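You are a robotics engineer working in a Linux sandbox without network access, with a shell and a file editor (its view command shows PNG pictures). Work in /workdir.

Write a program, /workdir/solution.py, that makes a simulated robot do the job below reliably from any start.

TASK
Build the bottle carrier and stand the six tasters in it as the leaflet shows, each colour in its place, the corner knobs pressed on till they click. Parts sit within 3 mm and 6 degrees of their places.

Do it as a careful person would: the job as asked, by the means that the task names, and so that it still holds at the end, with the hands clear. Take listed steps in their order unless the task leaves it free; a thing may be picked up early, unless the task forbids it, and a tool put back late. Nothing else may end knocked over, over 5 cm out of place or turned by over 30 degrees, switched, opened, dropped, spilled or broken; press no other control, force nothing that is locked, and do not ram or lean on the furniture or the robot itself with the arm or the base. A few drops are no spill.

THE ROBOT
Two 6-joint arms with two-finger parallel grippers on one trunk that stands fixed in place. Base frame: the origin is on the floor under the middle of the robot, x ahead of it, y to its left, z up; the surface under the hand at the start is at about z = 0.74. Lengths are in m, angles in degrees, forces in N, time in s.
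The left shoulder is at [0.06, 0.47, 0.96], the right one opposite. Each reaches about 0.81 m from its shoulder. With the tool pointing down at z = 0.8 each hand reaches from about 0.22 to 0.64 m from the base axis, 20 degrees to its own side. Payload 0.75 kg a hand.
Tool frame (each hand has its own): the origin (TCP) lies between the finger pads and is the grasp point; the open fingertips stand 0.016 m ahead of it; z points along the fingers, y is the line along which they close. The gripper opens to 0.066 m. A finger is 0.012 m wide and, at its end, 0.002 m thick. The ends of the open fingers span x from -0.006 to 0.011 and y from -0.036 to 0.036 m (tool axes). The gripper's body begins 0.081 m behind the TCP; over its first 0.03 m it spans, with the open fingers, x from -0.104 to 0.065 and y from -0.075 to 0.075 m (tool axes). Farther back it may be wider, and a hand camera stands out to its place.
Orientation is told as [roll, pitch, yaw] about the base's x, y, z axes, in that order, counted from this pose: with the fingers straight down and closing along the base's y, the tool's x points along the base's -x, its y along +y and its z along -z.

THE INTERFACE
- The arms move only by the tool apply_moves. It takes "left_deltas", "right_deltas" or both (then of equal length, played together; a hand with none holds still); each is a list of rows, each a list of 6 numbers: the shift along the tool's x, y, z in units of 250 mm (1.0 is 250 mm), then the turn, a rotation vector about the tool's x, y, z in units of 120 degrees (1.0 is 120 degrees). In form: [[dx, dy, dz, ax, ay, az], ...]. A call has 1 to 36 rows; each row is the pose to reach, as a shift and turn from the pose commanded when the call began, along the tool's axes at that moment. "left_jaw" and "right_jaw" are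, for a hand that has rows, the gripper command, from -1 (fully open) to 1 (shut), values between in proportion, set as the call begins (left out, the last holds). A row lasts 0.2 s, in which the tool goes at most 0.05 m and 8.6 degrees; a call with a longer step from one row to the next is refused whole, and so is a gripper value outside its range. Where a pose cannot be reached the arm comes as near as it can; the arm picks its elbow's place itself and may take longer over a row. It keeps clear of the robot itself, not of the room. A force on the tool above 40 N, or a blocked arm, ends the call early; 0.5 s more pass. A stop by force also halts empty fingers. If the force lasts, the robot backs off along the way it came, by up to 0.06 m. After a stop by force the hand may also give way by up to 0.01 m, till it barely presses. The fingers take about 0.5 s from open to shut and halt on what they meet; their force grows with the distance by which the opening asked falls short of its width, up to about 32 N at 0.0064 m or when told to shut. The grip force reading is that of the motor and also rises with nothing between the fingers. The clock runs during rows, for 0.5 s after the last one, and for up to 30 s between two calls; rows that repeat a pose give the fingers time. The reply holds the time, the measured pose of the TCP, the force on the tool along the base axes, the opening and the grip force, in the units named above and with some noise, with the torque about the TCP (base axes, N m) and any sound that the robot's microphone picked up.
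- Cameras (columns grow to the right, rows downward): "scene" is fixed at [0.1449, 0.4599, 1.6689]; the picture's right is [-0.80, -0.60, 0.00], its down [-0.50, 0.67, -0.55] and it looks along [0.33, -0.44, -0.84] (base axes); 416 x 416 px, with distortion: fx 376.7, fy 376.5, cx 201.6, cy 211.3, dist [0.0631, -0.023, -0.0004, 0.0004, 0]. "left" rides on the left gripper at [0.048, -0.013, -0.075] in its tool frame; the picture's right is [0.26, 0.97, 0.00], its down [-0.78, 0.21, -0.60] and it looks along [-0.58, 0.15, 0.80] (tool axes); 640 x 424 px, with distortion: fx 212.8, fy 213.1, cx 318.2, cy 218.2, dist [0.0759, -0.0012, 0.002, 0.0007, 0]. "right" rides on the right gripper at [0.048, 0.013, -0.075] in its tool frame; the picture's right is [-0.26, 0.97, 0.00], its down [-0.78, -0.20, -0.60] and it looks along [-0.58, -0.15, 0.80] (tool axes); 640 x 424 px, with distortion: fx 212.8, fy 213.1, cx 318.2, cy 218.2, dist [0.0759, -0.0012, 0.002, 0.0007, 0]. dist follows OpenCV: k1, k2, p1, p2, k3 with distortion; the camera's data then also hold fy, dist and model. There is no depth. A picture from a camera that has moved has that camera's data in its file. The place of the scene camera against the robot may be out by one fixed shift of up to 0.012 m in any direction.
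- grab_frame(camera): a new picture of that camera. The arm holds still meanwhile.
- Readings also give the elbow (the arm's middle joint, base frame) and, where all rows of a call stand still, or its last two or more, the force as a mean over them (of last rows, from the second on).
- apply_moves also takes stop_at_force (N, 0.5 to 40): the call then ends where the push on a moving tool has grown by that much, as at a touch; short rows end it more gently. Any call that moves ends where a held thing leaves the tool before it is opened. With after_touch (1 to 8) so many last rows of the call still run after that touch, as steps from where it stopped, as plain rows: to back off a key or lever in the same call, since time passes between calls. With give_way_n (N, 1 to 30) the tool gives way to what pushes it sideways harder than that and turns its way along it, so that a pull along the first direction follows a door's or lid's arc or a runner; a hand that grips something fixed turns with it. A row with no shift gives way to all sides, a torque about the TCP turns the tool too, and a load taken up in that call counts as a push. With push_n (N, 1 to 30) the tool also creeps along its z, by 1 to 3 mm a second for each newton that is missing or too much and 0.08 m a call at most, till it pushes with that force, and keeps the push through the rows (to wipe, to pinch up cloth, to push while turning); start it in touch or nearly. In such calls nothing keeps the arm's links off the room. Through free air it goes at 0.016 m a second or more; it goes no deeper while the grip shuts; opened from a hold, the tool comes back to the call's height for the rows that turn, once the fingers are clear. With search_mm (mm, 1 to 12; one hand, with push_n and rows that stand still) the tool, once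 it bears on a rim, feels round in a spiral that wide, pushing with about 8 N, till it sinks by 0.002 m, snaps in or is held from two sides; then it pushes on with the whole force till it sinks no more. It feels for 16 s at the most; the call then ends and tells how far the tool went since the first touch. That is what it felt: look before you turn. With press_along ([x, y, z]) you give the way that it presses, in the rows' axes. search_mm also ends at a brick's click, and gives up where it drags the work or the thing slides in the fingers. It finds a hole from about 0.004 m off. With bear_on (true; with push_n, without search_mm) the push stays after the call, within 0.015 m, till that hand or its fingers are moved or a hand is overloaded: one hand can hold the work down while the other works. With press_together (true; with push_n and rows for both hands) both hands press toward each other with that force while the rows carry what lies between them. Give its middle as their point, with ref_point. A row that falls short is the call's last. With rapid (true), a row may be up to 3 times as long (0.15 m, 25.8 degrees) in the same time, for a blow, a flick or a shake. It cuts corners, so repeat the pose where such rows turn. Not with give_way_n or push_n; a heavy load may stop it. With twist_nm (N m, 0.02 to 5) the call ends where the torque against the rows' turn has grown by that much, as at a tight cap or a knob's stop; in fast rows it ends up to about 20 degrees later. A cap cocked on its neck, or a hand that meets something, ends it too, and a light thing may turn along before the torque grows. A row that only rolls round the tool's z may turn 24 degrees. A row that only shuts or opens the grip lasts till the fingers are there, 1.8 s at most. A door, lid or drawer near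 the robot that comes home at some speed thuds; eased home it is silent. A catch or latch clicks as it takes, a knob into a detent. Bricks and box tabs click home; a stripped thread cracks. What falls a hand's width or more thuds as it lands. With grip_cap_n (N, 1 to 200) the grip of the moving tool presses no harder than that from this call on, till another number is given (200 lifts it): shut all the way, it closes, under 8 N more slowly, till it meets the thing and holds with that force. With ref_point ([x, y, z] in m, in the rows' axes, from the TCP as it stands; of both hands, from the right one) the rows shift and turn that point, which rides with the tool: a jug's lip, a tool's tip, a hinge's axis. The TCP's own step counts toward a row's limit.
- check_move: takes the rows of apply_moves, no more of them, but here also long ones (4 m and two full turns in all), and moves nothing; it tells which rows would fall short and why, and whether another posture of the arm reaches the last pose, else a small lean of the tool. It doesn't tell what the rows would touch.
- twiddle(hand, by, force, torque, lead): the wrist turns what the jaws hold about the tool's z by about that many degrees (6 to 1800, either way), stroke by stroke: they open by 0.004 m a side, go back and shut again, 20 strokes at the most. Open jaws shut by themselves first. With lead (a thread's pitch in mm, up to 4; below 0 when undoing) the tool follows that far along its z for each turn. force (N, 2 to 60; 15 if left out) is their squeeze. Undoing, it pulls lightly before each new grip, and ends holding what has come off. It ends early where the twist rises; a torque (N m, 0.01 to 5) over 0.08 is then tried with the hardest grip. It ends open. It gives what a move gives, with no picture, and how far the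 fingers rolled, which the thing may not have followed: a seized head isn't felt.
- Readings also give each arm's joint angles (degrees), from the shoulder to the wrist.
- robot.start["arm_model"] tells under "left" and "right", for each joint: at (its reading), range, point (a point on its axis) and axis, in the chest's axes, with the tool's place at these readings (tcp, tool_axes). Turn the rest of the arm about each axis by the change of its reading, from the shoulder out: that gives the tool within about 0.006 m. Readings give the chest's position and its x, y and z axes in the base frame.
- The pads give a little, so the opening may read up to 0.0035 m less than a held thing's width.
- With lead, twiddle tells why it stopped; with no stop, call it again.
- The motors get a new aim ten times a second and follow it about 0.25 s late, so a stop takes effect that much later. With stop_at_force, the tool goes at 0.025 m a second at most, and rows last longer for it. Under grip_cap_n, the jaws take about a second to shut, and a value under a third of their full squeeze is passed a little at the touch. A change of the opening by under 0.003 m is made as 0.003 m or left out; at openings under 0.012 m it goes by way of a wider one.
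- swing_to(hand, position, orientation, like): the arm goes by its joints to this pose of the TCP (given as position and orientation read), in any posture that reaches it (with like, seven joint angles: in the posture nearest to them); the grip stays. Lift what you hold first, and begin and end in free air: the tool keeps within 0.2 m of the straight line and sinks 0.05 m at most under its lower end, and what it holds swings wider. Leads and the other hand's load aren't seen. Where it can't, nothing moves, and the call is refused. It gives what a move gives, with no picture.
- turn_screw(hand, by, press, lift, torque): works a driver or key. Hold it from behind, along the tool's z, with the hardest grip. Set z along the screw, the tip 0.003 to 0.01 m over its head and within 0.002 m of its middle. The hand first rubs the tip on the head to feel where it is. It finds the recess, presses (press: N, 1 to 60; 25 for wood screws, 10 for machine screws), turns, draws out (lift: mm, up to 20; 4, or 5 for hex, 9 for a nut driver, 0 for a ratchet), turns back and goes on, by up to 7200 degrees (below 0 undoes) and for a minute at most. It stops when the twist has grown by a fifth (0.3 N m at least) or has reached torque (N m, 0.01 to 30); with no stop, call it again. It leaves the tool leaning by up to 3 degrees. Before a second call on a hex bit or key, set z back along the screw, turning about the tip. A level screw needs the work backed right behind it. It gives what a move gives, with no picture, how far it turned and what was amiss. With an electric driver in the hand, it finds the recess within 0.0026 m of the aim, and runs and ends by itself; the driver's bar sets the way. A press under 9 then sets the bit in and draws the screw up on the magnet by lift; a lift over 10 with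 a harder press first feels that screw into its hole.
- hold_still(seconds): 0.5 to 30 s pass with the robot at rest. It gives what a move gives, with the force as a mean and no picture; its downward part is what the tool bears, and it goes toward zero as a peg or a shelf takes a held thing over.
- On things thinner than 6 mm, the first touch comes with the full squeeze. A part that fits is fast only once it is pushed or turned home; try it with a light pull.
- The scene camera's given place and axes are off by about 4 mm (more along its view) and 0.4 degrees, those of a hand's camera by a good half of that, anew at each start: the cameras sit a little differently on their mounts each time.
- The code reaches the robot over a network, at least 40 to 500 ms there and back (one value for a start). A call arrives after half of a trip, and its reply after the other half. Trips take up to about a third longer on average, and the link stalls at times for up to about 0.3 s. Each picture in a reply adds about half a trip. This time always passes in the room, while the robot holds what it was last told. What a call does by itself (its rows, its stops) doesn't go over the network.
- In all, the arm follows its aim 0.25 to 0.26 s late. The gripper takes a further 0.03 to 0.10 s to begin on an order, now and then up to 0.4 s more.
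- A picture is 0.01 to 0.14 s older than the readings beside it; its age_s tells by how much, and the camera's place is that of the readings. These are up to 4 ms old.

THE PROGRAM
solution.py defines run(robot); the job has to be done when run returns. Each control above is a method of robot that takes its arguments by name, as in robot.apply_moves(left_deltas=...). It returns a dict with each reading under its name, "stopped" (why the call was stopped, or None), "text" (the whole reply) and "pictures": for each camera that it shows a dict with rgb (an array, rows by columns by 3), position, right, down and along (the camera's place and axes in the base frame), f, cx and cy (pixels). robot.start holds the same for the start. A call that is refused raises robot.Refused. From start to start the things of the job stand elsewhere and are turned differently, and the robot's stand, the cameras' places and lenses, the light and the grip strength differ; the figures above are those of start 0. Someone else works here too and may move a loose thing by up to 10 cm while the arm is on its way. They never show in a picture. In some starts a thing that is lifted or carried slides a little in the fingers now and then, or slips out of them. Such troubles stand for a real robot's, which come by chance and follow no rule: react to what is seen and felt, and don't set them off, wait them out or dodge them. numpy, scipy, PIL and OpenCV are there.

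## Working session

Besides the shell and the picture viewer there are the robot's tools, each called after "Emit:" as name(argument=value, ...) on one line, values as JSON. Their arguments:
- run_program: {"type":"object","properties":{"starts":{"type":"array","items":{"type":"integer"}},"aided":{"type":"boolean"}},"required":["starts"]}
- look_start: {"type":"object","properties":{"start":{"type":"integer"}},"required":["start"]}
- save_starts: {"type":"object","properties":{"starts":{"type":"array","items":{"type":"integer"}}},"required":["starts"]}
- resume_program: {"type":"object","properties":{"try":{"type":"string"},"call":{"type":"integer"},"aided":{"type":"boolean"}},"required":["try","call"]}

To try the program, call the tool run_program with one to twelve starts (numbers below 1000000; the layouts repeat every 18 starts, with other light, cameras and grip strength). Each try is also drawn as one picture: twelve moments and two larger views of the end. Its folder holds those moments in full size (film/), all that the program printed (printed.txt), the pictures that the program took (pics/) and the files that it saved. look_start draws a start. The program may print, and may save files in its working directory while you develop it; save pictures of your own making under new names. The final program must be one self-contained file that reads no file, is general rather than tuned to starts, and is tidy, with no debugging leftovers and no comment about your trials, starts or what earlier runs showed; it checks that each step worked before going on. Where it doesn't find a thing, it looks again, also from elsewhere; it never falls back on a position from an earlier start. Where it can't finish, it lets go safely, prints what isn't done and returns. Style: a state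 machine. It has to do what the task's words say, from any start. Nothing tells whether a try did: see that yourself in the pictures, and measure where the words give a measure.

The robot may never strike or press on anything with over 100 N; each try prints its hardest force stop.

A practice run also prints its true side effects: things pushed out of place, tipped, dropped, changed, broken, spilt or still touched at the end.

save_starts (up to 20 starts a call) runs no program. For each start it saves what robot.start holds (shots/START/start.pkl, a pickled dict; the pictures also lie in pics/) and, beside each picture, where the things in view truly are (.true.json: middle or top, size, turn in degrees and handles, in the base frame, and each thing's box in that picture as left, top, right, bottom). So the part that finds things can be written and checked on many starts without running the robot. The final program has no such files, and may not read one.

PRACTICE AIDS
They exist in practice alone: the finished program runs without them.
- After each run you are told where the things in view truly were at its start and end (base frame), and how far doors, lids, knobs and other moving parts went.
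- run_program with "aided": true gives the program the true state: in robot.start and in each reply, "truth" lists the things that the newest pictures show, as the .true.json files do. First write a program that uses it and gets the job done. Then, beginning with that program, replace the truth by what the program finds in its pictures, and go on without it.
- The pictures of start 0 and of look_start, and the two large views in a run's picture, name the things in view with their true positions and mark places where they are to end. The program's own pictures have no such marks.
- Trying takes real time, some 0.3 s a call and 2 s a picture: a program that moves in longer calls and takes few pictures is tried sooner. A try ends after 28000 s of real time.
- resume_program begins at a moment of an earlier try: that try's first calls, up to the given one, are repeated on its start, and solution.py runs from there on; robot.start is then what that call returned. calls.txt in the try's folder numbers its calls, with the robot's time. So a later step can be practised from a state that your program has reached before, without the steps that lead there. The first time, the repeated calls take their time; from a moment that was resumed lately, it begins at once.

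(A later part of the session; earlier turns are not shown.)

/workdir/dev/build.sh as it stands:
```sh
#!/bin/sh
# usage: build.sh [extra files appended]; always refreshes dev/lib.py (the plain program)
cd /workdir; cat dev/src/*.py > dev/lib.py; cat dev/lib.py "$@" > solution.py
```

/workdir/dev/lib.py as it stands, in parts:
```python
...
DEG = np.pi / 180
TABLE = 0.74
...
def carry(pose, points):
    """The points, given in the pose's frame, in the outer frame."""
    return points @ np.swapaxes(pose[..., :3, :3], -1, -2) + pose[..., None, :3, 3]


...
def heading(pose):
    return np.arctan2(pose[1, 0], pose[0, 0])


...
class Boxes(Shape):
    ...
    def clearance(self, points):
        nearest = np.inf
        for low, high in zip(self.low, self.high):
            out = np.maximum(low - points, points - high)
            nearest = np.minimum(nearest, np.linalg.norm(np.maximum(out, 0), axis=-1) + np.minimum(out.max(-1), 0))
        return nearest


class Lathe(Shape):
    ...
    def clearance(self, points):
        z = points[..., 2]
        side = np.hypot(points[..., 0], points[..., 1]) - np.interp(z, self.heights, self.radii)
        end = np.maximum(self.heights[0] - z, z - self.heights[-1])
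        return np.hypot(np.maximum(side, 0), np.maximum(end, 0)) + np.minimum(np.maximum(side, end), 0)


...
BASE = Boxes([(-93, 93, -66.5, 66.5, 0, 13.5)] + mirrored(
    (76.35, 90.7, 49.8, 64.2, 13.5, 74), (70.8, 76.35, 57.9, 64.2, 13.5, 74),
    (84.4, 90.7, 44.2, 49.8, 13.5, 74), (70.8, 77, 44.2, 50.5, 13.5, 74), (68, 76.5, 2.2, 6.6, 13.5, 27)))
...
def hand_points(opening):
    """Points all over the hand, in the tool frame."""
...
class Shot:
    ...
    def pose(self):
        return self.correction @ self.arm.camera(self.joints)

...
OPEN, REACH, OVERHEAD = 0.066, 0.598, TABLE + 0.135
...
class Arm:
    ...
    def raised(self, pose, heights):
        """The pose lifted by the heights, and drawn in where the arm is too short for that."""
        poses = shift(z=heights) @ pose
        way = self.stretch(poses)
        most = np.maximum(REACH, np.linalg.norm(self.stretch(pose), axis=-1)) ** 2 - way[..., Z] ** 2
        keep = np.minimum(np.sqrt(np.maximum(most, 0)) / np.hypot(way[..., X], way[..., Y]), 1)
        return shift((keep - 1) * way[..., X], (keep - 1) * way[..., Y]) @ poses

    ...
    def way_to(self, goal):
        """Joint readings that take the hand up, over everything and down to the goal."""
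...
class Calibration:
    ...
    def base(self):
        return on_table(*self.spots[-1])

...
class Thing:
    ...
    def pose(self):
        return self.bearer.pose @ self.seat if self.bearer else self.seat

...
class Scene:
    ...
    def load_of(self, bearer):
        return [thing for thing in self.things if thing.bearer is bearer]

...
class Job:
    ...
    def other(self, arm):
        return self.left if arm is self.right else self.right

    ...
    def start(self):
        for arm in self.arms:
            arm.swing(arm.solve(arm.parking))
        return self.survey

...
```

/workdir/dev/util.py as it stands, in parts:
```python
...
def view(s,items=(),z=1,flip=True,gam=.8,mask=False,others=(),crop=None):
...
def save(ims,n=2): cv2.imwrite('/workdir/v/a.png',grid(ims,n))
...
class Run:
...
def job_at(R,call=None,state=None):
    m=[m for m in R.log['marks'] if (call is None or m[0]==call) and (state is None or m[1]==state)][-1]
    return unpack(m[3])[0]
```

```bash
cd /workdir; cat dev/src/70_planning.py; cat dev/hook.py
```

```text
# ---------------------------------------------------------------- what is where, and how to handle it

Grip = namedtuple("Grip", "hold width cost")
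Hold = namedtuple("Hold", "cost tool")
Leg = namedtuple("Leg", "cost thing arm grip start end place")
Fitting = namedtuple("Fitting", "rim lift tolerance proud drop")
Place = namedtuple("Place", "step name x y z yaw")
DRAG_OPENING = 0.044
ELBOW_ROOM = Lathe([(100, -100, 0), (100, 100, 0)])
# What goes where on the base's floor (mm and degrees), by the steps of the leaflet.
PLACES = ([Place(2, "end board", x, 0, 30, 90) for x in (-80.7, 80.7)]
          + [Place(step, "slat", 0, y, z, 0) for step, z in ((3, 15), (4, 45)) for y in (54.2, -54.2)]
          + [Place(5, "long divider", 0, 0, 22, 0)]
          + [Place(6, "short divider", x, 0, 22, 90) for x in (-26.25, 26.25)]
          + [Place(7, "knob", x, y, 68.5, 0) for x in (-83.5, 83.5) for y in (57, -57)]
          + [Place(step, f"{colour} bottle", side * x, side * 26.25, 48, 0) for step, side in ((8, 1), (9, -1))
             for x, colour in ((-52.5, "red"), (0, "yellow"), (52.5, "green"))])


def seat_of(place):
    return shift(place.x * MM, place.y * MM, FLOOR + place.z * MM) @ turn(Z, place.yaw * DEG)


class Thing:
    """Something on the table; seat is its pose on its bearer, the rack or the base, if it has one.

    A board's slot is the seat that it first had in the rack.
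    """

    def __init__(self, name, pose, bearer=None):
        self.name, self.shape = name, SHAPES[name]
        self.bearer, self.seat, self.slot, self.place, self.placings = bearer, pose, pose, None, 0

    @property
    def pose(self):
        return self.bearer.pose @ self.seat if self.bearer else self.seat

    def put(self, pose, bearer=None, place=None):
        self.bearer, self.seat, self.place = bearer, inverse(bearer.pose) @ pose if bearer else pose, place


def fitting_of(shape):
    """At what height a thing meets its place, from how far above that it is aimed and how well,
    how far it stays above its seat unless it is pressed, and from how far above its seat it may be let go."""
    if shape is KNOB:
        return Fitting(POST_TOP + PEG.half[Z], 6 * MM, spread((0.5, 0.5, 99), (2, 2, 99)), 2 * MM, 4.5 * MM)
    if shape is BOTTLE:
        return Fitting(POST_TOP, 15 * MM, spread((0.7, 0.7, 99), (1.5, 1.5, 99)), 0, 5.5 * MM)
    return Fitting(POST_TOP, 14 * MM, spread((0.45, 0.5, 99), (1.5, 1, 0.5 * MM / shape.half[X] / DEG)), 0, 2.5 * MM)


def grip_at(x, z, tilt, width, cost):
    """The pads at this point of a thing, closing along its y; x, z and width in mm, tilt in degrees."""
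    return Grip(shift(x * MM, 0, z * MM) @ turn(Y, tilt * DEG) @ DOWN @ inverse(PAD), width * MM, cost)


def grips_of(shape):
    if shape is KNOB:
        return ([grip_at(0, 1.5, tilt, 28, 0) for tilt in range(-120, 121, 8)]
                + [grip_at(0, -2.5, tilt, 28, 0) for tilt in (*range(124, 148, 4), *range(-124, -148, -4))])
    if shape is BOTTLE:
        return ([grip_at(0, 41.5, tilt, 26.6, 0) for tilt in range(-56, 57, 8)]
                + [grip_at(0, 4, side * tilt, 44, 0) for tilt in range(48, 130, 9) for side in (-1, 1)])
    # Long boards are held off their middle, so that the camera sees one end, clear of any slot and above the rack's blocks.
    nearest, depth = {SLAT: (22, 13.5), LONG_DIVIDER: (37, 13.5)}.get(shape, (1, 13.5))
    return [grip_at(-nearest - more, shape.half[Z] / MM - depth, tilt, 2 * shape.half[Y] / MM,
                    (tilt / 12) ** 2 + (more / 20) ** 2) for more in (0, 10, 18) for tilt in (0, -6, 6, -12, 12, -20, 20)]


def levelled(pose):
    """A round thing's pose, turned about its axis so that its y is level."""
    axis = pose[:3, 2]
    return frame(position=pose[:3, 3]) @ turn(Z, np.arctan2(axis[Y], axis[X])) @ turn(Y, np.arccos(min(axis[Z], 1)))


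def stances(shape, pose, leaning):
    """Poses in which the thing may be taken to be when it is gripped, and what each costs.

    With leaning, a board may be pushed over a little in the rack, and a knob may be let go aslant to drop flat.
    """
    if shape in BOARDS:
        leans = span(12 * DEG * leaning, 2 * DEG)
        poses = pose @ shift(z=-shape.half[Z]) @ turn(X, leans) @ shift(z=shape.half[Z])
        return np.vstack([poses, poses @ turn(Z, np.pi)]), np.tile((leans / (3 * DEG)) ** 2, 2)
    if upright(pose) or upright(pose @ DOWN):
        leans = np.repeat(span(30 * DEG * leaning, 30 * DEG), 24)
        yaws = np.arange(len(leans)) * 15 * DEG
        rise = shape.half[X] * np.abs(np.sin(leans)) + shape.half[Z] * (np.cos(leans) - 1)
        turned = turn(Z, yaws) @ turn(Y, leans + np.pi * (pose[Z, Z] < 0))
        return frame(position=pose[:3, 3]) @ shift(z=rise) @ turned, 3.0 * (leans != 0)
    angles = span(20 * DEG, 10 * DEG)
    return levelled(pose) @ turn(Z, np.r_[angles, angles + np.pi]), np.tile((angles / (10 * DEG)) ** 2, 2)


def opening_for(grip):
    return grip.width + 13 * MM


class Scene:
    """The things on the table, and the room they leave to the hands."""

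    def __init__(self):
        self.base, self.rack, self.tray = self.things = [Thing(name, None) for name in ("base", "rack", "tray")]
        self.things += [Thing(name, seat, self.rack) for name, seat in RACKED]
        self.outline, self.failed = None, []

    def others(self, *but):
        return [(thing.shape, thing.pose) for thing in self.things if thing not in but]

    def set_free(self, thing, pose):
        """The thing stands by itself near the pose, at the height at which it touches what is under it."""
        height = hover(thing.shape, pose, [(slab.shape, slab.pose) for slab in self.things[:3]])
        thing.put(shift(z=-height) @ pose if abs(height) < 8 * MM else pose)

    def load_of(self, bearer):
        return [thing for thing in self.things if thing.bearer is bearer]

    def laden(self, bearer, but=None):
        """The bearer with what is on it, as one shape."""
        load = [(thing.shape, thing.seat) for thing in self.load_of(bearer) if thing is not but]
        return Group([(bearer.shape, np.eye(4)), *load])

    @property
    def loose(self):
        """The parts that are not in their places."""
        return [thing for thing in self.things[3:] if not thing.place]

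    @property
    def vacant(self):
        return [place for place in PLACES if all(thing.place != place for thing in self.things)]

    def lacking(self, shape):
        """How many parts of this shape aren't known to be anywhere."""
        return sum(SHAPES[place.name] is shape for place in PLACES) - sum(thing.shape is shape for thing in self.things)

    @staticmethod
    def clearance(points, solids, most=0.03):
        flat = points.reshape(-1, 3)
        nearest = np.full(len(flat), most)
        low = np.flatnonzero(flat[:, Z] < OVERHEAD)
        for shape, pose in solids:
            near = low[np.linalg.norm(flat[low] - pose[:3, 3], axis=1) < shape.radius + most]
            nearest[near] = np.minimum(nearest[near], shape.clearance(carry(inverse(pose), flat[near])))
        return nearest.reshape(points.shape[:-1])

    def room(self, points, solids, farthest):
        """How far the points keep from the solids, the table, the robot, the leaflet and the things beyond the rack."""
        height = points[..., Z] - TABLE
        leaflet = max(0.63, farthest + 0.015) + 0.55 * height - points[..., X]
        aside = self.rack.pose[:3, X] * np.sign(self.rack.pose[Y, X])
        beyond = np.maximum(height - 0.12, RACK.half[X] + 0.015 - (points - self.rack.pose[:3, 3]) @ aside)
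        robot = points[..., X] - 0.17 + np.maximum(height - 0.27, 0)
        return np.minimum.reduce([self.clearance(points, solids), height, robot, leaflet, beyond]).min(-1)

    def holds(self, arm, thing, pose, grips, place, leaning):
        """For each grip, the best way to have the thing in it at the pose, with a straight way up out of its place.

        At a spot where the thing is yet to be set down, that should hold even if it lands a little off.
        """
        fitting = fitting_of(thing.shape)
        straight = fitting.rim + fitting.lift + thing.shape.half[Z] + TABLE - pose[Z, 3] if place else 0.015
        risk = 12 * (not place and distance(pose, thing.pose) > 0)
        astray = shift(*8 * MM * unit(pose[:3, 3] - arm.shoulder))
        poses, costs = stances(thing.shape, pose, leaning)
        solids, farthest = self.others(thing), carry(pose, thing.shape.skin)[:, X].max()
        holds = []
        for grip in grips:
            tools = poses @ grip.hold
            leeway = np.minimum(arm.leeway(tools), arm.leeway(shift(z=straight) @ tools))
            able = np.flatnonzero((leeway > 0) & (tools[:, Z, Z] < -np.cos((42 if place else 93) * DEG)))
            if not len(able):
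                holds.append(Hold(np.inf, None))
                continue
            hand = hand_points(opening_for(grip))
            lifted = arm.raised(tools[able], np.array([[0], [0.008], [0.022], [0.04], [0.07]]))
            room = self.room(carry(lifted, hand), solids, farthest)
            room[0] = np.minimum(room[0], self.clearance(carry(lifted[0], hand), [(thing.shape, pose)]).min(-1))
            tilt, tight = np.arccos(np.minimum(-tools[able, 2, 2], 1)), room[1:].min(0)
            cost = (costs[able] + (tilt / ((22 if place else 35) * DEG)) ** 2
                    + 3 * np.maximum(1 - leeway[able] / (10 * DEG), 0) ** 2
                    + 4 * np.maximum(1 - tight / (9 * MM), 0) ** 2
                    + risk * ((tight < 5.5 * MM) | (arm.leeway(shift(z=straight) @ astray @ tools[able]) < 0)))
            for tool in self.failed:
                cost += 6 * (np.abs(gap(tool, tools[able]) / spread(15, 20)).max(1) < 1)
            cost[(room[0] < 0.5 * MM) | (tight < 1.5 * MM)] = np.inf
            holds.append(Hold(cost.min(), tools[able[cost.argmin()]]))
        return holds

    def lookout(self, arm, pose, hands):
        """A tool pose from which the arm sees a thing's side, clear of the other hand, given as solids; or None."""
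        yaws, leans, aways = (grid.ravel() for grid in np.meshgrid(
            np.arange(0, 360, 10) * DEG, np.arange(36, 70, 6) * DEG, np.arange(0.13, 0.24, 0.02)))
        poses = shift(*pose[:2, 3], TABLE + POST_TOP) @ turn(Z, yaws) @ turn(Y, -leans) @ DOWN @ shift(z=-aways)
        leeway = arm.leeway(poses)
        cost = ((2.2 * np.cos(yaws - heading(pose))) ** 2 + ((leans - 48 * DEG) / (15 * DEG)) ** 2
                + (aways - 0.13) / 0.03 + np.maximum(1 - leeway / (15 * DEG), 0) ** 2)
        hand = hand_points(OPEN)
        for index in np.argsort(cost):
            points = carry(poses[index], hand)
            if leeway[index] > 3 * DEG and points[:, Z].min() > OVERHEAD - 0.01 and self.room(points, [], 0) > 0.01:
                swept = carry(arm.tool(arm.way_to(poses[index])), hand)
                if min(shape.clearance(carry(inverse(tool), swept)).min() for shape, tool in hands) > 0.035:
                    return poses[index]
        return None

    def floor(self, point, margin=0.03):
        """The height of what a thing would stand on there, or None where that isn't level all round."""
        within = (TRAY.half - np.abs(carry(inverse(self.tray.pose), point[None])[0]))[:2].min()
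        if within > margin:
            return TABLE + TRAY.half[Z]
        return TABLE if within < -margin and inside(self.outline, point) > margin + 0.01 else None

    def rests(self, thing, near=None, keep_off=()):
        """Poses, well apart and near a point, in which the thing can be set down with room about it.

        A lying bottle may have to be laid down elsewhere before it can be stood up,
        and a knob that lies upside down has to be stood on its rim on the way.
        """
        shape, solids = thing.shape, self.others(thing, self.tray) + list(keep_off)
        near = near or ((0.45, 0.2) if shape in BOARDS else (0.35, -0.05))
        grid = table_grid(0.015, 0.025, 0.3).reshape(-1, 3)
        room = np.minimum(self.clearance(grid, solids, 0.08), 0.65 - grid[:, X])
        merit = np.where(room > 0.035, room - 0.15 * np.linalg.norm(grid[:, :2] - near, axis=1), -np.inf)
        spots = []
        for point in grid[np.argsort(-merit)[:np.isfinite(merit).sum()]]:
            if all(np.linalg.norm(point - spot) > 0.05 for spot in spots) and self.floor(point):
                spots.append(point)
        spots = [shift(x, y, self.floor(np.array([x, y, z]))) for x, y, z in spots[:16]]
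        if shape in BOARDS:
            poses, turned = [], product(spots[:8], turn(Z, np.arange(6) * 30 * DEG) @ shift(z=shape.half[Z]))
        else:
            poses = [spot @ shift(z=shape.half[Z]) for spot in spots]
            lying = turn(Z, np.arange(8) * 45 * DEG) @ shift(z=shape.half[X]) @ turn(Y, np.pi / 2)
            turned = product(spots[:8], lying) if thing.pose[Z, Z] < 0.5 else ()
            poses += [pose @ DOWN for pose in poses[:5] if thing.pose[Z, Z] < -0.5]
        for spot, stance in turned:
            points = carry(spot @ stance, shape.skin)
            feet = points[points[:, Z] < spot[Z, 3] + 0.8 * MM]
            if (self.clearance(points, solids).min() > 0.015 and points[:, X].max() < 0.63
                    and all(self.floor(foot, 0.012) == spot[Z, 3] for foot in feet)
                    and self.clearance(points + MM * UP, [(TRAY, self.tray.pose)]).min() > 0):
                poses.append(spot @ stance)
        return poses

    def stand(self, arm, board, grip):
        """The tool's pose at which the board, in this grip, stands on the table or else in its slot; or None."""
        holds = [self.holds(arm, board, pose, [grip], None, False)[0] for pose in self.rests(board)]
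        holds = [hold for hold in holds if hold.cost < 3]
        holds = holds or self.holds(arm, board, self.rack.pose @ board.slot, [grip], None, True)
        best = min(holds, key=lambda hold: hold.cost)
        return best.tool if np.isfinite(best.cost) else None

    def route(self, arms, thing, goals, rests=(), held=None):
        """The first leg of the cheapest way to one of the goals, through rests if need be; None if there is none.

        Each goal is a pose with the place that it fills, if any; held is the grip in which the first arm has the thing.
        """
        grips = [held] * bool(held) + grips_of(thing.shape)
        stops = [(pose, None) for pose in (thing.pose, *rests)] + goals

        def holds_at(pose, place, leaning):
            return [self.holds(arm, thing, pose, grips, place, leaning) for arm in arms]

        taking = [holds_at(thing.pose, None, thing.bearer is self.rack)] + [holds_at(*stop, False) for stop in stops[1:]]
        if held:
            taking[0] = [[Hold(np.inf, None)] * len(grips) for _ in arms]
            taking[0][0][0] = Hold(0, arms[0].tool())
        leaving = [holds_at(pose, place, True) if thing.shape is KNOB and upright(pose) and not place else holds
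                   for (pose, place), holds in zip(stops, taking)]
        first, last = (np.array([[[hold.cost for hold in row] for row in rows] for rows in holds])
                       for holds in (taking, leaving))
        legs = first[:, None] + last[None] + [grip.cost for grip in grips] + 2.5
        if thing.shape is BOTTLE:
            lying = np.array([not upright(pose) for pose, _ in stops])
            by_cap = np.array([grip.width < 0.03 for grip in grips])
            legs += 8 * (lying[:, None] | lying)[:, :, None, None] * by_cap
        to_go = np.where(np.arange(len(stops)) > len(rests), 0, np.inf)
        for _ in range(3):
            to_go = np.minimum(to_go, (legs.min((2, 3)) + to_go).min(1))
        totals = legs[0, 1:] + to_go[1:, None, None]
        if np.isinf(totals.min(initial=np.inf)):
            return None
        end, arm, grip = np.unravel_index(totals.argmin(), totals.shape)
        start, finish = (holds[arm][grip].tool @ inverse(grips[grip].hold) for holds in (taking[0], leaving[end + 1]))
        return Leg(totals.min(), thing, arms[arm], grips[grip], start, finish, stops[end + 1][1])

    def way_aside(self, arms, things, keep_off):
        """A leg that takes the first of the things that can be moved away from the given solids."""
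        for thing in things:
            leg = self.route(arms, thing, [(pose, None) for pose in self.rests(thing, (0.45, -0.4), keep_off)])
            if leg:
                return leg
        return None

    def goals_for(self, thing):
        """Where the thing may go in the leaflet's present step."""
        goals = [(self.base.pose @ seat_of(place), place) for place in self.vacant
                 if place.step == self.vacant[0].step and place.name == thing.name]
        return [(pose, place) for pose, place in goals
                if all(other is thing or distance(other.pose, pose) > 0.02 for other in self.loose)]

    def next_leg(self, arms):
        """The easiest move toward a place of the leaflet's present step, or one that makes room for such a move."""
        wanted = [thing for thing in self.loose if self.goals_for(thing)]
        wanted = [thing for thing in wanted if thing.bearer is self.base] or wanted
        if not wanted:
            raise Trouble(f"no {self.vacant[0].name} shows")
        for staged, most in ((False, np.inf if wanted[0].shape in BOARDS else 6), (True, np.inf)):
            legs = [self.route(arms, thing, self.goals_for(thing), self.rests(thing) if staged else ())
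                    for thing in wanted]
            legs = [leg for leg in legs if leg and leg.cost < most]
            if legs:
                return min(legs, key=lambda leg: leg.cost)
        for thing in wanted:
            near = [other for other in self.loose
                    if other is not thing and other.shape not in BOARDS and distance(other.pose, thing.pose) < 0.13]
            leg = self.way_aside(arms, sorted(near, key=lambda other: distance(other.pose, thing.pose)),
                                 [(ELBOW_ROOM, frame(position=other.pose[:3, 3])) for other in wanted])
            if leg:
                return leg
        raise Trouble(f"there is no way to bring a {self.vacant[0].name} to its place")

    def base_path(self, left, right):
        """Poses along which to draw the base to where both arms can work on it, and the things in its way."""
        here = np.array([*self.base.pose[:2, 3], heading(self.base.pose)])
        goals = np.array([here, *product(np.arange(0.3, 0.56, 0.01), np.arange(-0.1, 0.3, 0.01),
                                         here[2] + span(90 * DEG, 7.5 * DEG))])
        poses = on_table(*goals.T)[:, None]
        hands = poses @ shift(*np.array([(-80.7, 0), (80.7, 0), (0, -54.2), (0, 54.2)]).T * MM, 0.136) @ DOWN
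        posts = (poses @ POSTS)[..., :3, 3]
        way = np.linalg.norm((goals - here) * [1, 1, 0.15], axis=1)
        cost = (np.maximum(np.linalg.norm(left.stretch(hands), axis=-1).max(1) - REACH + 0.012, 0) / 0.003
                + np.maximum(np.linalg.norm(posts - right.shoulder, axis=-1).max(1) - 0.6, 0) / 0.025
                + np.maximum(0.022 - inside(self.outline, posts).min(1), 0) / 0.001 + way / 0.15 + 1.5 * (way > 0))
        rim = BASE.skin[BASE.skin[:, Z] < 0.1 * MM][::2] + 5 * MM * UP
        slabs = [(RACK, self.rack.pose), (TRAY, self.tray.pose)]
        loose = [thing for thing in self.loose if not thing.bearer]
        least = min(0.004, self.clearance(carry(self.base.pose, rim), slabs).min() - MM)
        best = np.inf, self.base.pose[None], []
        for index in np.argsort(cost):
            if cost[index] > best[0]:
                break
            path = on_table(*np.linspace(here, goals[index], 13).T)
            points = carry(path, rim)
            fixed = self.clearance(points, slabs).min(-1)
            total = cost[index] + max(0.012 - fixed[-1], 0) / 0.002
            if fixed.min() > least and total < best[0]:
                rooms = [self.clearance(points + 0.01 * UP, [(thing.shape, thing.pose)]).min(-1) for thing in loose]
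                blocking = [thing for thing, room in zip(loose, rooms) if room[-1] < 0.028 or room.min() < 0.004]
                if total + 4 * len(blocking) < best[0]:
                    best = total + 4 * len(blocking), path if index else path[:1], blocking
        return best[1:]

    def drag_hold(self, arms, path):
        """The arm, and its tool's pose on the base, that are best for drawing the base along the path by a post."""
        grips = np.array([post @ turn(Z, quarter * np.pi / 2) @ grip_at(0, 58, tilt, 20, 0).hold
                          for post, quarter, tilt in product(POSTS, range(4), range(-40, 41, 10))])
        tools = path[:, None] @ grips
        tools = np.vstack([tools, shift(z=0.035) @ tools[[0, -1]]])
        room = self.room(carry(tools, hand_points(DRAG_OPENING)), self.others(self.base), 0.6).min(0)
        cost = (np.arccos(np.minimum(-grips[:, 2, 2], 1)) / (25 * DEG)) ** 2 + np.where(room < 4 * MM, np.inf, 0)
        leeway = np.array([arm.leeway(tools).min(0) for arm in arms])
        cost = np.where(leeway > 0, cost + np.maximum(1 - leeway / (12 * DEG), 0) ** 2, np.inf)
        if np.isinf(cost.min()):
            raise Trouble("no hand can take the base by a post")
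        arm, grip = np.unravel_index(cost.argmin(), cost.shape)
        return arms[arm], grips[grip]

import resource, pickle, time, traceback, base64, zlib, io, sys
np.set_printoptions(precision=2, suppress=True, linewidth=200)
LOG = {'shots': [], 'marks': [], 'fits': []}
U = np.array([1e3]*3+[57.296]*3)
NAMED = {k: v for k, v in globals().items() if isinstance(v, (Boxes, Lathe))}
_picture = Arm.picture
def picture(self):
    s = _picture(self); s.number = len(LOG['shots'])
    LOG['shots'].append((self.side, s.joints, s.opening, self.errors.copy(), self.reply['t']))
    return s
Arm.picture = picture
class Counted:
    def __init__(s, robot, n): s.robot, s.n, s.start, s.Refused = robot, n, robot.start, robot.Refused
    def __getattr__(s, name):
        f = getattr(s.robot, name)
        def g(**k):
            s.n += 1; r = f(**k)
            if name == 'grab_frame': LOG.setdefault('truth', []).append(r.get('truth'))
            return r
        return g
class P(pickle.Pickler):
    def persistent_id(s, o):
        if isinstance(o, Counted): return 'robot'
        if isinstance(o, Shot): return 'none'
        if isinstance(o, dict) and 'pictures' in o: return 'reply'
        if isinstance(o, type) and globals().get(o.__name__) is o: return 'class ' + o.__name__
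        for k, v in NAMED.items():
            if v is o: return k
def pack(o):
    b = io.BytesIO(); P(b).dump(o); return b.getvalue()
def unpack(data, robot=None):
    class Q(pickle.Unpickler):
        def persistent_load(s, k):
            return robot if k == 'robot' else None if k == 'none' else (robot.start if robot else {}) if k == 'reply' else globals()[k[6:]] if k.startswith('class ') else NAMED[k]
    return Q(io.BytesIO(data)).load()
def dump(job=None):
    if job is not None:
        LOG['errors'] = {a.side: a.errors for a in job.arms}; LOG['spots'] = job.calibration.spots
    pickle.dump(LOG, open('log.pkl', 'wb'))
def say(*a): LOG.setdefault('said', []).append(' '.join(map(str, a)))
def traced(name, keep):
    f = globals()[name]
    def g(*a, **k):
        r = f(*a, **k); keep(r, *a, **k); return r
    globals()[name] = g
CHECKPOINT = None
def drive(robot, until=lambda job, state: False, on_trouble=None):
    if CHECKPOINT:
        data = zlib.decompress(base64.b64decode(CHECKPOINT)); R = Counted(robot, 0)
        job, name, R.n = unpack(data, R); state = getattr(job, name)
        for k, v in dict(watcher=None, pending=None, unclicked=0, vain_surveys=0).items(): job.__dict__.setdefault(k, v)
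    else:
        R = Counted(robot, 0); job = Job(R); state = job.start
    try:
        while state and not until(job, state.__name__):
            LOG['marks'].append((R.n, state.__name__, len(LOG['shots']), pack((job, state.__name__, R.n))))
            say(f'[{R.n} {state.__name__} {job.thing.name + " " + job.arm.side[0] if job.leg else ""} pic{len(LOG["shots"])}]'); LOG.setdefault('cpu', []).append((state.__name__, time.process_time(), resource.getrusage(0).ru_maxrss // 1024, time.time()))
            def traced_state(state=state):
                try: return state()
                except Trouble as e: say('TROUBLE', state.__name__, e); raise
                except Exception: say('ERROR', traceback.format_exc()[-700:]); raise
            traced_state.__name__ = state.__name__
            was = state.__name__; state = job.step(traced_state)
            if was == 'finish': break
        if state: LOG['marks'].append((R.n, state.__name__, len(LOG['shots']), pack((job, state.__name__, R.n))))
    except Exception:
        say(traceback.format_exc()); print(traceback.format_exc()[-500:])
    dump(job); open('said.txt', 'w').write('\n'.join(LOG.get('said', [])) + '\n')
    return job
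def watch(name):
    f = getattr(Job, name)
    def g(job, *a):
        b0, h0, t0 = job.scene.base.pose, job.in_hand, (job.thing.pose if job.leg else None)
        try: r = f(job, *a)
        except Trouble as e: raise
        d = gap(b0, job.scene.base.pose) if name == 'find_carrier' else gap(h0, job.in_hand) if name == 'find_in_hand' else gap(t0, job.thing.pose)
        say(' ', name, f'pic{len(LOG["shots"])-1} {r.score:.2f} {r.count}', (d * U).round(1)); return r
    setattr(Job, name, g)
for n in ('find_again',): watch(n)
def keep(name):
    f = getattr(Job, name)
    def g(job, *a):
        r = f(job, *a); LOG[name] = float(r.score); return r
    setattr(Job, name, g)
keep('find_carrier'); keep('find_in_hand')
_fit_carrier = Job.fit_carrier
def fit_carrier(job, *a, **k):
    r = _fit_carrier(job, *a, **k); LOG['side'] = (r.score, gap(job.scene.base.pose, r.pose)); return r
Job.fit_carrier = fit_carrier
traced('find_seated', lambda r, shape, seat, *a: say('  seated', f'{r.score:.2f}', (gap(seat, r.pose) * U).round(1)))
traced('find_moved', lambda r, shape, seat, *a: say('  moved', f'{r.score:.2f}', (gap(seat, r.pose) * U).round(1)))
_observe = Job.observe
def observe(job, *m):
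    b0, h0, k = job.scene.base.pose, job.in_hand, len(LOG['shots'])
    r = _observe(job, *m); a = job.leg.arm
    e = gap(job.scene.base.pose @ job.goal @ shift(z=-job.thing.shape.half[Z]), a.tool() @ job.foot) * U
    job.side_score = LOG['side']; LOG.setdefault('obs', {})[k] = pack(job)
    say(f'  pic{k} n{a.robot.n}', e.round(1), f"W{LOG['side'][0]:.2f}" if job.watcher else '', f"B{LOG['find_carrier']:.2f}", (gap(b0, job.scene.base.pose) * U)[[0, 1, 5]].round(1), f"H{LOG['find_in_hand']:.2f}", (gap(h0, job.in_hand) * U)[[0, 2, 4]].round(1) if r else '', 'F', a.reply[a.side + '_wrist_force'][2], true_of(job) if LOG['truth'][-1] else '')
    return r
Job.observe = observe

def true_of(job):
    T = LOG['truth'][-1]; T = T['things'] if isinstance(T, dict) else T
    p = (job.leg.arm.tool() @ job.in_hand if job.in_hand is not None else job.thing.pose)[:3, 3]
    t = min(T, key=lambda t: np.linalg.norm(p - t['centre']))
    return f"T dz{(t['centre'][2]-p[2])*1e3:.0f} t{t['tilt']}" if np.linalg.norm(p - t['centre']) < .02 else ''
def save_said(job): dump(job); open('said.txt', 'w').write('\n'.join(LOG.get('said', [])) + '\n')

_listen = Arm.listen
def listen(a, r):
    for l in r.get('text', '').splitlines():
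        if l.startswith('heard'): say('  SOUND', l)
    return _listen(a, r)
Arm.listen = listen
_press = Arm.press
def press(a, q, f, p):
    _press(a, q, f, p); say('  press', -f[2], a.reply[a.side + '_wrist_force'], ((a.tool() @ p - a.tool(q) @ p)[:3, 3] * 1e3).round(1))
Arm.press = press
```

```bash
cd /workdir; ls runs | tail -12; d=$(ls -d runs/045*start65); grep -n -A14 "^\[32[0-9] " $d/said.txt | head -50; sed -n 325,340p $d/calls.txt | cut -c1-200; cd dev; cat basemoves.py; python basemoves.py 43 44 45
```

```text
043_start49
043_start57
044_start44
044_start49
044_start50
044_start51
044_start53
045_start50
045_start59
045_start60
045_start65
045_start74
89:[322 choose slat l pic108]
90:[322 pick slat l pic108]
91-  find_again pic108 0.87 101 [-0.4 -1.  -0.2  0.3  0.  -0.4]
92-  find_again pic109 0.74 145 [-0.   0.3  0.2 -0.3 -0.1  0.3]
93-  find_again pic109 0.75 245 [-0.  -0.  -0.4  0.1  0.  -0.1]
94-[331 bring slat l pic110]
95-[333 inspect slat l pic110]
96-TROUBLE inspect the base isn't where it was
97-[335 recover slat l pic111]
98-[336 reroute slat l pic111]
99-  moved 0.74 [  7.7 -12.3   0.5  -0.3   0.1   6.8]
100-[346 regrip slat l pic115]
101-[353 bring slat l pic115]
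102-[355 inspect slat l pic115]
103-  pic115 n357 [24.7 -0.4 46.3  0.1  0.5  0. ] W0.78 B0.78 [-0.4  0.3 -0.4] H0.73 [ 4.3 -2.7 -0.1] F -0.6 T dz-0 t1
104-[357 aim slat l pic117]
325 921.1 s grab_frame
326 923.3 s apply_moves
327 923.6 s grab_frame
328 925.9 s apply_moves
329 927.5 s apply_moves
330 929.1 s apply_moves
331 931.1 s apply_moves
332 938.1 s apply_moves
333 946.1 s apply_moves
334 947.7 s apply_moves
335 948.0 s grab_frame
336 950.4 s apply_moves
337 957.8 s apply_moves
338 960.2 s apply_moves
339 963.2 s apply_moves
340 963.5 s grab_frame
import pickle,sys,glob,numpy as np
for d in sorted(sum((glob.glob('/workdir/runs/%03d_*'%int(n)) for n in sys.argv[1:]),[])):
    L=pickle.load(open(d+'/log.pkl','rb')); last=None; out=[]
    for k,T in enumerate(L['truth']):
        T=T['things'] if isinstance(T,dict) else T or []
        b=[t for t in T if 'base' in t['name']]
        if not b: continue
        p=np.r_[np.array(b[0]['centre'][:2])*1e3,b[0]['yaw']]
        if last is not None and (np.hypot(*(p-last)[:2])>3 or abs((p-last+180)[2]%360-180)>2):
            out.append('pic%d-%d %s %s'%(lk,k,[m[1] for m in L['marks'] if m[2]<=k][-1],(p-last).round().astype(int).tolist()))
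        last,lk=p,k
    print(d[14:],*out,sep=' | ')
043_start19 | pic29-30 place_base [-32, -49, -14]
043_start40 | pic29-30 place_base [-60, 9, 30]
043_start44 | pic35-36 place_base [-40, -4, -8] | pic179-180 lower [2, -2, 4] | pic180-181 reroute [-5, -3, -5] | pic192-193 lower [2, -2, 3] | pic193-194 reroute [-4, 1, -4]
043_start49 | pic19-20 calibrate [60, 4, 1]
043_start57 | pic29-30 place_base [-136, -41, 0]
044_start44 | pic37-38 place_base [-51, -12, -7] | pic101-102 dip [-1, 3, 0]
044_start49 | pic31-32 place_base [-43, -43, -13] | pic121-122 inspect [5, 2, -1] | pic123-124 aim [6, -1, 2]
044_start50 | pic31-32 place_base [-83, 15, -7]
044_start51 | pic31-32 place_base [-137, 41, -74]
044_start53 | pic31-32 place_base [-127, -89, 15]
045_start50 | pic31-32 place_base [-83, 17, 1]
045_start59 | pic31-32 place_base [-79, 62, -58]
045_start60 | pic31-32 place_base [-108, -23, 7]
045_start65 | pic31-32 place_base [-163, 96, 30] | pic109-110 inspect [7, -13, 7]
045_start74 | pic31-32 place_base [-113, -2, -337]
```

```bash
cd /workdir; cat dev/util.py; cat dev/judge.py
```

```text
import sys,pickle,glob,json,time; sys.path.insert(0,'/workdir/dev')
from lib import *; from plot import *
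np.set_printoptions(precision=2,suppress=True,linewidth=200)
U=np.array([1e3]*3+[57.296]*3)
class Fake:
    def __init__(s,r): s.start=r
    def grab_frame(s,camera): return {'pictures':{camera:s.pic}}
def arms(st=0):
    f=Fake(pickle.load(open(f'/workdir/shots/{st}/start.pkl','rb'))); return {h:Arm(f,h) for h in('left','right')}
def shot(arm,r,pic):
    arm.note(r); arm.robot.pic=pic; return arm.picture()
def view(s,items=(),z=1,flip=True,gam=.8,mask=False,others=(),crop=None):
    im=np.ascontiguousarray(s.rgb[...,::-1]); im=(255*(im/255.)**gam).astype(np.uint8)
    if mask: im[~s.free]=im[~s.free]//2+np.array([0,0,90],np.uint8)
    im=cv2.resize(im,None,fx=z,fy=z,interpolation=cv2.INTER_CUBIC); P=[]
    for k,(shape,pose) in enumerate(items):
        px=s.contour(shape,pose,[o for o in others if o[1] is not pose])[1]; P.append(px)
        for p in px: cv2.circle(im,tuple(np.round(((p+.5)*z-.5)*16).astype(int)),12,[(255,0,0),(255,0,255),(0,160,0),(255,200,0)][k%4],-1,cv2.LINE_AA,4)
    if crop is not None:
        P=np.vstack(P); c=(P.min(0)+P.max(0))/2*z if len(P) else (320*z,212*z); im=cv2.getRectSubPix(im,crop,tuple(map(float,c)))
    return np.ascontiguousarray(im[::-1,::-1]) if flip else im
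def save(ims,n=2): cv2.imwrite('/workdir/v/a.png',grid(ims,n))
CAL0={'left':np.r_[np.radians([-0.64,0.17,-0.11,2.21,0.64,-2.31]),np.array([-.76,-1.06,-.45,-1.17,-1.05,-3.96])/1e3,0,0,0],'right':np.r_[np.radians([.29,.11,-.25,-.68,-1.47,.84]),np.array([-5.2,-.3,-1.4,0,.4,2.1])/1e3,0,0,0]}
def classes(s):
    im=np.zeros(s.rgb.shape,np.uint8)+40
    for n,c in dict(table=(200,200,200),dark=(255,0,0),base=(0,110,220),red=(0,0,255),yellow=(0,255,255),green=(0,200,0)).items(): im[s.colours[n]>.5]=c
    im[~s.free]=0
    return np.ascontiguousarray(im[::-1,::-1])
def rundir(n,st=None):
    ds=sorted(glob.glob('/workdir/runs/*'))
    if n in(None,'-'): n=int(ds[-1].split('/')[-1][:3])
    return [d for d in ds if int(d.split('/')[-1][:3])==int(n) and (st is None or d.endswith(f'start{st}'))][0]
class Run:
    def __init__(s,n=None,st=None,final=True):
        s.d=rundir(n,st); s.log=pickle.load(open(s.d+'/log.pkl','rb')); s.arms=arms(0); s.final=final
        s.files=[f for f in sorted(glob.glob(s.d+'/pics/*.png'),key=lambda f:int(f.split('/')[-1].split('_')[0])) if '/000_' not in f and 'scene' not in f][-len(s.log['shots']):]
        for h,e in s.log.get('errors',{}).items(): s.arms[h].errors=e
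        for h in s.arms: s.arms[h].highlights=[np.percentile(cv2.imread(f),90) for f in [f for f in s.files if h in f][:9]] or [205]
    def __len__(s): return len(s.log['shots'])
    def __getitem__(s,i):
        h,q,w,e,t=s.log['shots'][i]; f=s.files[i]; p=json.load(open(f[:-3]+'json')); p['rgb']=np.ascontiguousarray(cv2.imread(f)[...,::-1]); a=s.arms[h]
        if not s.final: a=copy(a); a.errors=e
        a.opening=w; sh=Shot(a,p,q); sh.number=i; return sh
    def of(s,h): return [s[i] for i in range(len(s)) if s.log['shots'][i][0]==h]
def truth(st):
    o={}
    for f in glob.glob(f'/workdir/shots/{st%18}/pics/*.true.json'):
        for t in json.load(open(f))['things']: o[(t['name'],tuple(t['centre']))]=t
    return list(o.values())
def raw(f,arm):
    p=json.load(open(f[:-3]+'json')); p['rgb']=np.ascontiguousarray(cv2.imread(f)[...,::-1])
    R=Rotation.from_matrix(np.transpose([p['right'],p['down'],p['along']])).as_matrix()
    return Shot(arm,p,arm.backward(frame(R,p['position'])@inverse(arm.seat)))
SURV={st:(15 if st==5 else 16 if st<10 else 17) for st in range(18)}
def world(st):
    W=pickle.load(open(f'/workdir/dev/w{st}.pkl','rb')); A=arms(0)
    for h in A: A[h].errors=W['errors'][h]
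    S=Scene(); S.outline=W['outline']; S.base.put(W['base']); S.rack.put(W['rack']); S.tray.put(W['tray'])
    S.things+=[Thing(c+' bottle',p) for c,p in W['bottles']]+[Thing('knob',p) for p in W['knobs']]
    return S,A['left'],A['right']
def topview(S,extra=(),k=900):
    im=np.full((int(.6*k),int(1.05*k),3),255,np.uint8); f=lambda p:np.c_[(.56-p[:,1])*k,(.8-p[:,0])*k].astype(np.int32)
    cv2.polylines(im,[f(S.outline)],True,(150,150,150))
    C=dict(red=(0,0,255),yellow=(0,200,255),green=(0,170,0),knob=(0,0,0),base=(0,100,200))
    for t in S.things: cv2.polylines(im,[cv2.convexHull(f(carry(t.pose,t.shape.skin)))],True,C.get(t.name.split()[0],(160,120,60)))
    for sh,p in extra: cv2.polylines(im,[cv2.convexHull(f(carry(p,sh.skin)))],True,(255,0,255))
    return im
def job_at(R,call=None,state=None):
    m=[m for m in R.log['marks'] if (call is None or m[0]==call) and (state is None or m[1]==state)][-1]
    return unpack(m[3])[0]
# usage: judge.py N... : end-state errors from the aided truth in log.pkl
import sys,glob,pickle,numpy as np
from collections import namedtuple
P=([('end board',x,0,30,90) for x in(-80.7,80.7)]+[('side slat',0,y,z,0) for z in(15,45) for y in(54.2,-54.2)]+[('long divider',0,0,22,0)]
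 +[('short divider',x,0,22,90) for x in(-26.25,26.25)]+[('corner knob',x,y,69,0) for x in(-83.5,83.5) for y in(57,-57)]
 +[(c+' taster bottle',s*x,s*26.25,48,None) for s in(1,-1) for x,c in((-52.5,'berry'),(0,'ginger'),(52.5,'lime'))])
def judge(T):
    b=[t for t in T if 'base' in t['name']][0]; a=np.radians(b['yaw']); R=np.array([[np.cos(a),np.sin(a)],[-np.sin(a),np.cos(a)]]); out=[]
    for t in T:
        if t is b: continue
        c=[p for p in P if p[0]==t['name']]
        if not c: continue
        r=np.r_[R@(np.array(t['centre'][:2])-b['centre'][:2]),t['centre'][2]-.7538]*1e3
        p=min(c,key=lambda p:np.linalg.norm(r-p[1:4])); d=r-p[1:4]
        y=0 if p[4] is None or 'knob' in p[0] else (t['yaw']-b['yaw']-p[4]+90)%180-90
        out.append((t['name'],d,y,t.get('tilt',0)))
    return out
if __name__=='__main__':
    A={}
    for n in sys.argv[1:]:
        for d in sorted(glob.glob(f'/workdir/runs/{int(n):03d}_*')):
            try: L=pickle.load(open(d+'/log.pkl','rb'))
            except Exception: continue
            T=L['truth'][-1]; T=T['things'] if isinstance(T,dict) else T
            if not any('base' in t['name'] for t in T): continue
            o=judge(T); bad=[(n_[:8],e.round(1).tolist(),y,t) for n_,e,y,t in o if np.linalg.norm(e)>2.6 or abs(y)>4 or t>3]
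            print(d[-11:],len(o),bad[:4])
            if len(bad)<3:
                for n_,e,y,t in o: A.setdefault(n_.split()[-1] if 'bottle' in n_ else n_,[]).append(np.r_[np.abs(e),np.linalg.norm(e),abs(y),t])
    for k,v in A.items(): v=np.array(v); print(k,len(v),'mean',v.mean(0).round(1),'max',v.max(0).round(1))
```

```bash
cd /workdir/dev; ./build.sh; cat hook.py >> lib.py; cat > t_path.py <<'E'
from util import *
for run,st,call in ((45,65,331),):
    R=Run(run,st); J=job_at(R,call,'bring'); a=J.arm; S=J.scene
    sol=[(t.shape,t.pose) for t in [S.base]+S.load_of(S.base)]
    print('base',S.base.pose[:3,3],heading(S.base.pose)/DEG,'tool',a.tool()[:3,3],'thing',(a.tool()@J.in_hand)[:3,3])
    P=a.way_to(J.inspection); pts=carry(a.tool(P),a.points)
    print('own',(S.clearance(pts,sol,0.1).min(-1)*1e3).round())
    print('low',((pts[...,Z].min(-1)-TABLE)*1e3).round())
    J2=job_at(R,333,'inspect'); w=J2.watcher; o=J.other(a)
    P=o.way_to(w.tool()); pts=carry(o.tool(P),o.points)
    print('watcher',(S.clearance(pts,sol,0.1).min(-1)*1e3).round()); print(w.tool()[:3,3], w.tool()[:3,2])
    print('low',((pts[...,Z].min(-1)-TABLE)*1e3).round())
    J0=job_at(R,322,'pick'); a=J0.arm; a.load=[]
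    tool=J0.leg.start@J0.leg.grip.hold; pts=carry(a.raised(tool,np.array([0,.02,.07])),hand_points(OPEN)); print('pick',(S.clearance(pts,sol,0.1).min(-1)*1e3).round())
    save([view(R[i],[(BASE,S.base.pose)]) for i in (108,109,110,111)])
E
OMP_NUM_THREADS=1 python t_path.py
```

```text
base [0.4  0.09 0.74] -0.19997522460507128 tool [0.47 0.36 0.79] thing [0.47 0.34 0.78]
own [100. 100. 100. 100. 100. 100. 100. 100. 100. 100. 100. 100. 100. 100. 100. 100. 100. 100. 100. 100. 100. 100. 100. 100. 100.  62.  42.  22.]
low [ 49.  70.  92. 113. 135. 135. 135. 136. 137. 137. 138. 139. 139. 140. 140. 140. 140. 139. 139. 138. 137. 137. 136. 135. 135. 135. 115.  96.]
watcher [100. 100. 100. 100. 100. 100. 100. 100. 100. 100. 100. 100. 100. 100. 100. 100. 100. 100. 100. 100. 100. 100. 100. 100.]
[ 0.4  -0.09  0.89] [-0.    0.86 -0.51]
low [285. 285. 282. 279. 274. 268. 261. 255. 248. 242. 236. 229. 223. 215. 206. 196. 185. 171. 159. 149. 141. 137. 135. 126.]
pick [ 93. 100. 100.]
```

View /workdir/v/a.png

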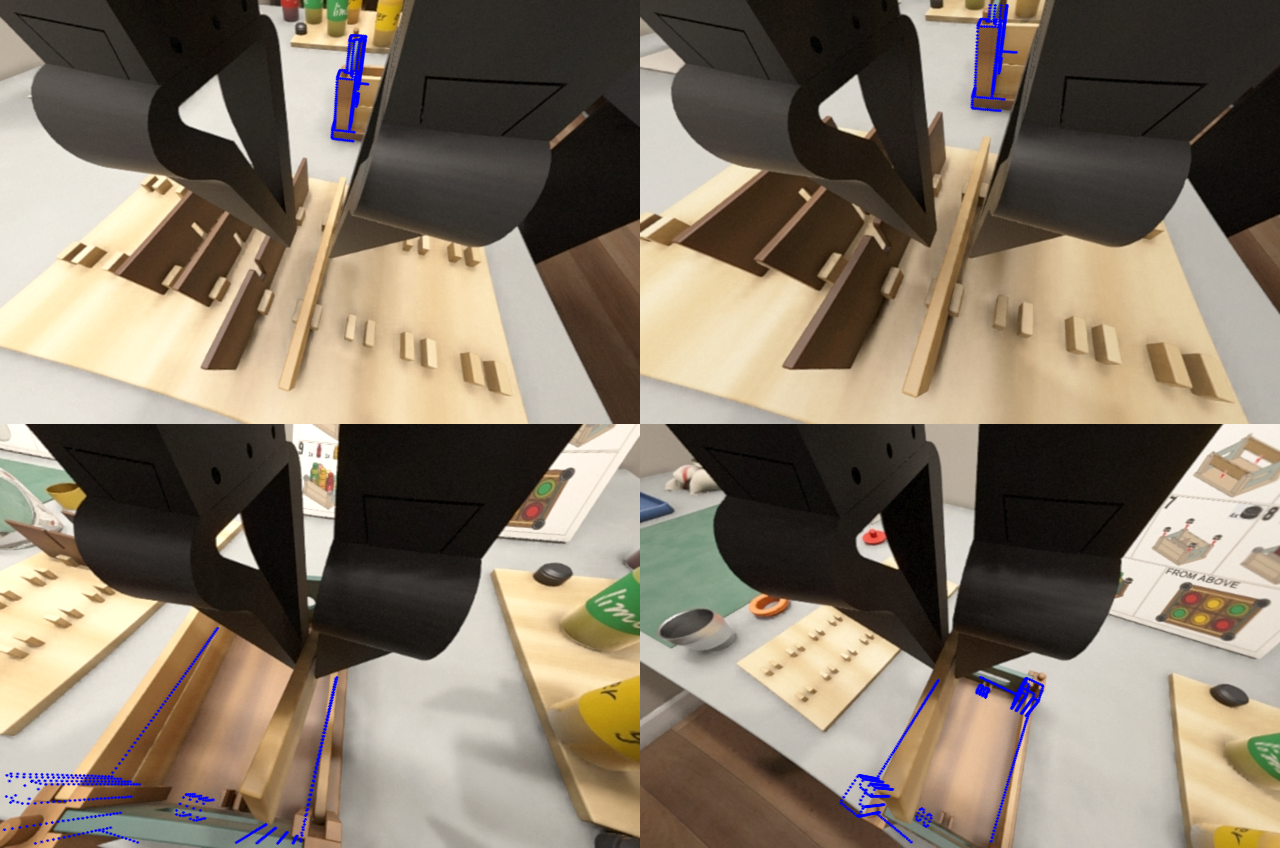

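```bash
cd /workdir/dev; cat > t_tr.py <<'E'
import pickle,sys,glob
d=glob.glob('/workdir/runs/%03d_start%s'%(int(sys.argv[1]),sys.argv[2]))[0]; L=pickle.load(open(d+'/log.pkl','rb'))
for k in sys.argv[4:]:
    T=L['truth'][int(k)]; T=T['things'] if isinstance(T,dict) else T
    print(k,[(t['name'][:9],t['centre'],t['yaw'],t.get('tilt')) for t in T if any(n in t['name'] for n in sys.argv[3].split(','))])
E
python t_tr.py 45 65 slat,base 109 110 111 112; python t_tr.py 44 49 base 120 121 122 123 124 125; d=$(ls -d ../runs/044*start49); grep -B3 -A12 "pic121 n" $d/said.txt | cut -c1-190
```

```text
109 [('carrier b', [0.4, 0.089, 0.782], -1.0, 0), ('side slat', [0.4, 0.143, 0.769], -1.0, 0), ('side slat', [0.4, 0.035, 0.769], 0.0, 0), ('side slat', [0.4, 0.143, 0.799], 0.0, 0), ('side slat', [0.473, 0.338, 0.765], -94.0, 0)]
110 [('carrier b', [0.407, 0.076, 0.782], 6.0, 0), ('side slat', [0.402, 0.13, 0.769], 6.0, 0), ('side slat', [0.414, 0.022, 0.769], 6.0, 0), ('side slat', [0.402, 0.13, 0.799], 6.0, 0), ('side slat', [0.417, 0.031, 0.841], -1.0, 13)]
111 [('carrier b', [0.408, 0.076, 0.782], 6.0, 0), ('side slat', [0.402, 0.13, 0.769], 6.0, 0), ('side slat', [0.414, 0.022, 0.769], 6.0, 0), ('side slat', [0.402, 0.13, 0.799], 6.0, 0), ('side slat', [0.42, 0.093, 0.96], 12.0, 13)]
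112 [('carrier b', [0.408, 0.076, 0.782], 6.0, 0), ('side slat', [0.402, 0.13, 0.769], 6.0, 0), ('side slat', [0.414, 0.022, 0.769], 6.0, 0), ('side slat', [0.402, 0.13, 0.799], 6.0, 0), ('side slat', [0.391, 0.097, 0.962], -48.0, 3)]
120 [('carrier b', [0.361, 0.053, 0.782], 7.0, 0)]
121 [('carrier b', [0.361, 0.053, 0.782], 7.0, 0)]
122 [('carrier b', [0.366, 0.055, 0.782], 6.0, 0)]
123 [('carrier b', [0.366, 0.055, 0.782], 6.0, 0)]
124 [('carrier b', [0.372, 0.054, 0.782], 8.0, 0)]
125 [('carrier b', [0.372, 0.054, 0.782], 8.0, 0)]
```

```bash
cd /workdir/dev; d=$(ls -d ../runs/044*start49); grep -B6 -A12 "pic12[0-4] n" $d/said.txt | cut -c1-190 | head -40; python t_tr.py 44 49 divider,slat 121 122 123 124 | cut -c1-700
```

```text
[335 pick long divider l pic120]
  find_again pic120 0.80 237 [0.1 0.3 0.3 0.3 0.2 0. ]
  find_again pic121 0.84 234 [-0.1 -0.3 -0.4  0.1  0.2  0. ]
  find_again pic121 0.83 414 [ 0.   0.1 -0.   0.1  0.   0. ]
[344 bring long divider l pic122]
[346 inspect long divider l pic122]
  pic122 n349 [-1.7 -6.  61.7 -0.1 18.   0.4] W0.67 B0.80 [ 5.1  0.8 -1.4] H0.85 [ -0.1 -22.8  17.7] F 0.8 T dz1 t18
[349 aim long divider l pic124]
  pic124 n354 [-4.5 -1.  70.7 -1.1 -0.1 -2.1] W0.82 B0.83 [ 5.8 -1.6  2.2] H0.93  F -2.2 T dz1 t1
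  pic126 n369 [ 3.6 -4.1 75.4 -1.7 -0.6  0.1] W0.82 B0.82 [-0.2 -0.3 -0.1] H0.83  F -0.6 T dz1 t2
  pic128 n374 [ 1.6 -4.2 75.4 -1.6 -0.4 -0. ] W0.82 B0.84 [0.1 0.1 0.1] H0.81  F -0.5 T dz1 t2
[374 dip long divider l pic130]
  pic130 n377 [-0.5  2.7 48.7  1.2  0.5  0.1] W0.84 B0.81 [-0.1  0.1  0.1] H0.82  F -1.0 T dz1 t1
  pic132 n380 [ 0.1  0.4 36.6  0.2  0.1 -0.3] W0.86 B0.80 [-0.  -0.1  0. ] H0.78  F -2.1 T dz1 t0
[380 lower long divider l pic134]
[383 check long divider l pic134]
  seated 0.87 [ 0.1 -0.3 -0.7  0.7  0.1  0. ]
[390 choose long divider l pic136]
[390 pick short divider l pic136]
  find_again pic136 0.79 147 [-0.1 -0.5 -0.1 -0.1 -0.  -0.1]
  find_again pic137 0.83 189 [-0.1 -0.3 -1.   0.4 -0.1  0. ]
121 [('side slat', [0.355, 0.107, 0.769], 7.0, 0), ('side slat', [0.368, 0.0, 0.769], 7.0, 0), ('side slat', [0.355, 0.107, 0.799], 7.0, 0), ('side slat', [0.368, 0.0, 0.799], 7.0, 0), ('long divi', [0.461, 0.333, 0.772], -85.0, 0), ('short div', [0.497, 0.336, 0.772], -85.0, 0), ('short div', [0.533, 0.339, 0.772], -85.0, 0)]
122 [('side slat', [0.361, 0.108, 0.769], 6.0, 0), ('side slat', [0.372, 0.001, 0.769], 5.0, 0), ('side slat', [0.361, 0.108, 0.799], 6.0, 0), ('side slat', [0.372, 0.001, 0.799], 5.0, 0), ('long divi', [0.373, 0.05, 0.836], 6.0, 18), ('short div', [0.497, 0.336, 0.772], -85.0, 0), ('short div', [0.533, 0.339, 0.772], -85.0, 0)]
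123 [('side slat', [0.361, 0.108, 0.769], 6.0, 0), ('side slat', [0.372, 0.001, 0.769], 5.0, 0), ('side slat', [0.361, 0.108, 0.799], 6.0, 0), ('side slat', [0.372, 0.001, 0.799], 5.0, 0), ('long divi', [0.373, 0.05, 0.837], 6.0, 18), ('short div', [0.497, 0.336, 0.772], -85.0, 0), ('short div', [0.533, 0.339, 0.772], -85.0, 0)]
124 [('side slat', [0.365, 0.107, 0.769], 8.0, 0), ('side slat', [0.379, 0.0, 0.769], 7.0, 0), ('side slat', [0.365, 0.107, 0.799], 8.0, 0), ('side slat', [0.379, 0.0, 0.799], 8.0, 0), ('long divi', [0.368, 0.053, 0.847], 5.0, 1), ('short div', [0.497, 0.336, 0.772], -85.0, 0), ('short div', [0.533, 0.339, 0.772], -85.0, 0)]
```

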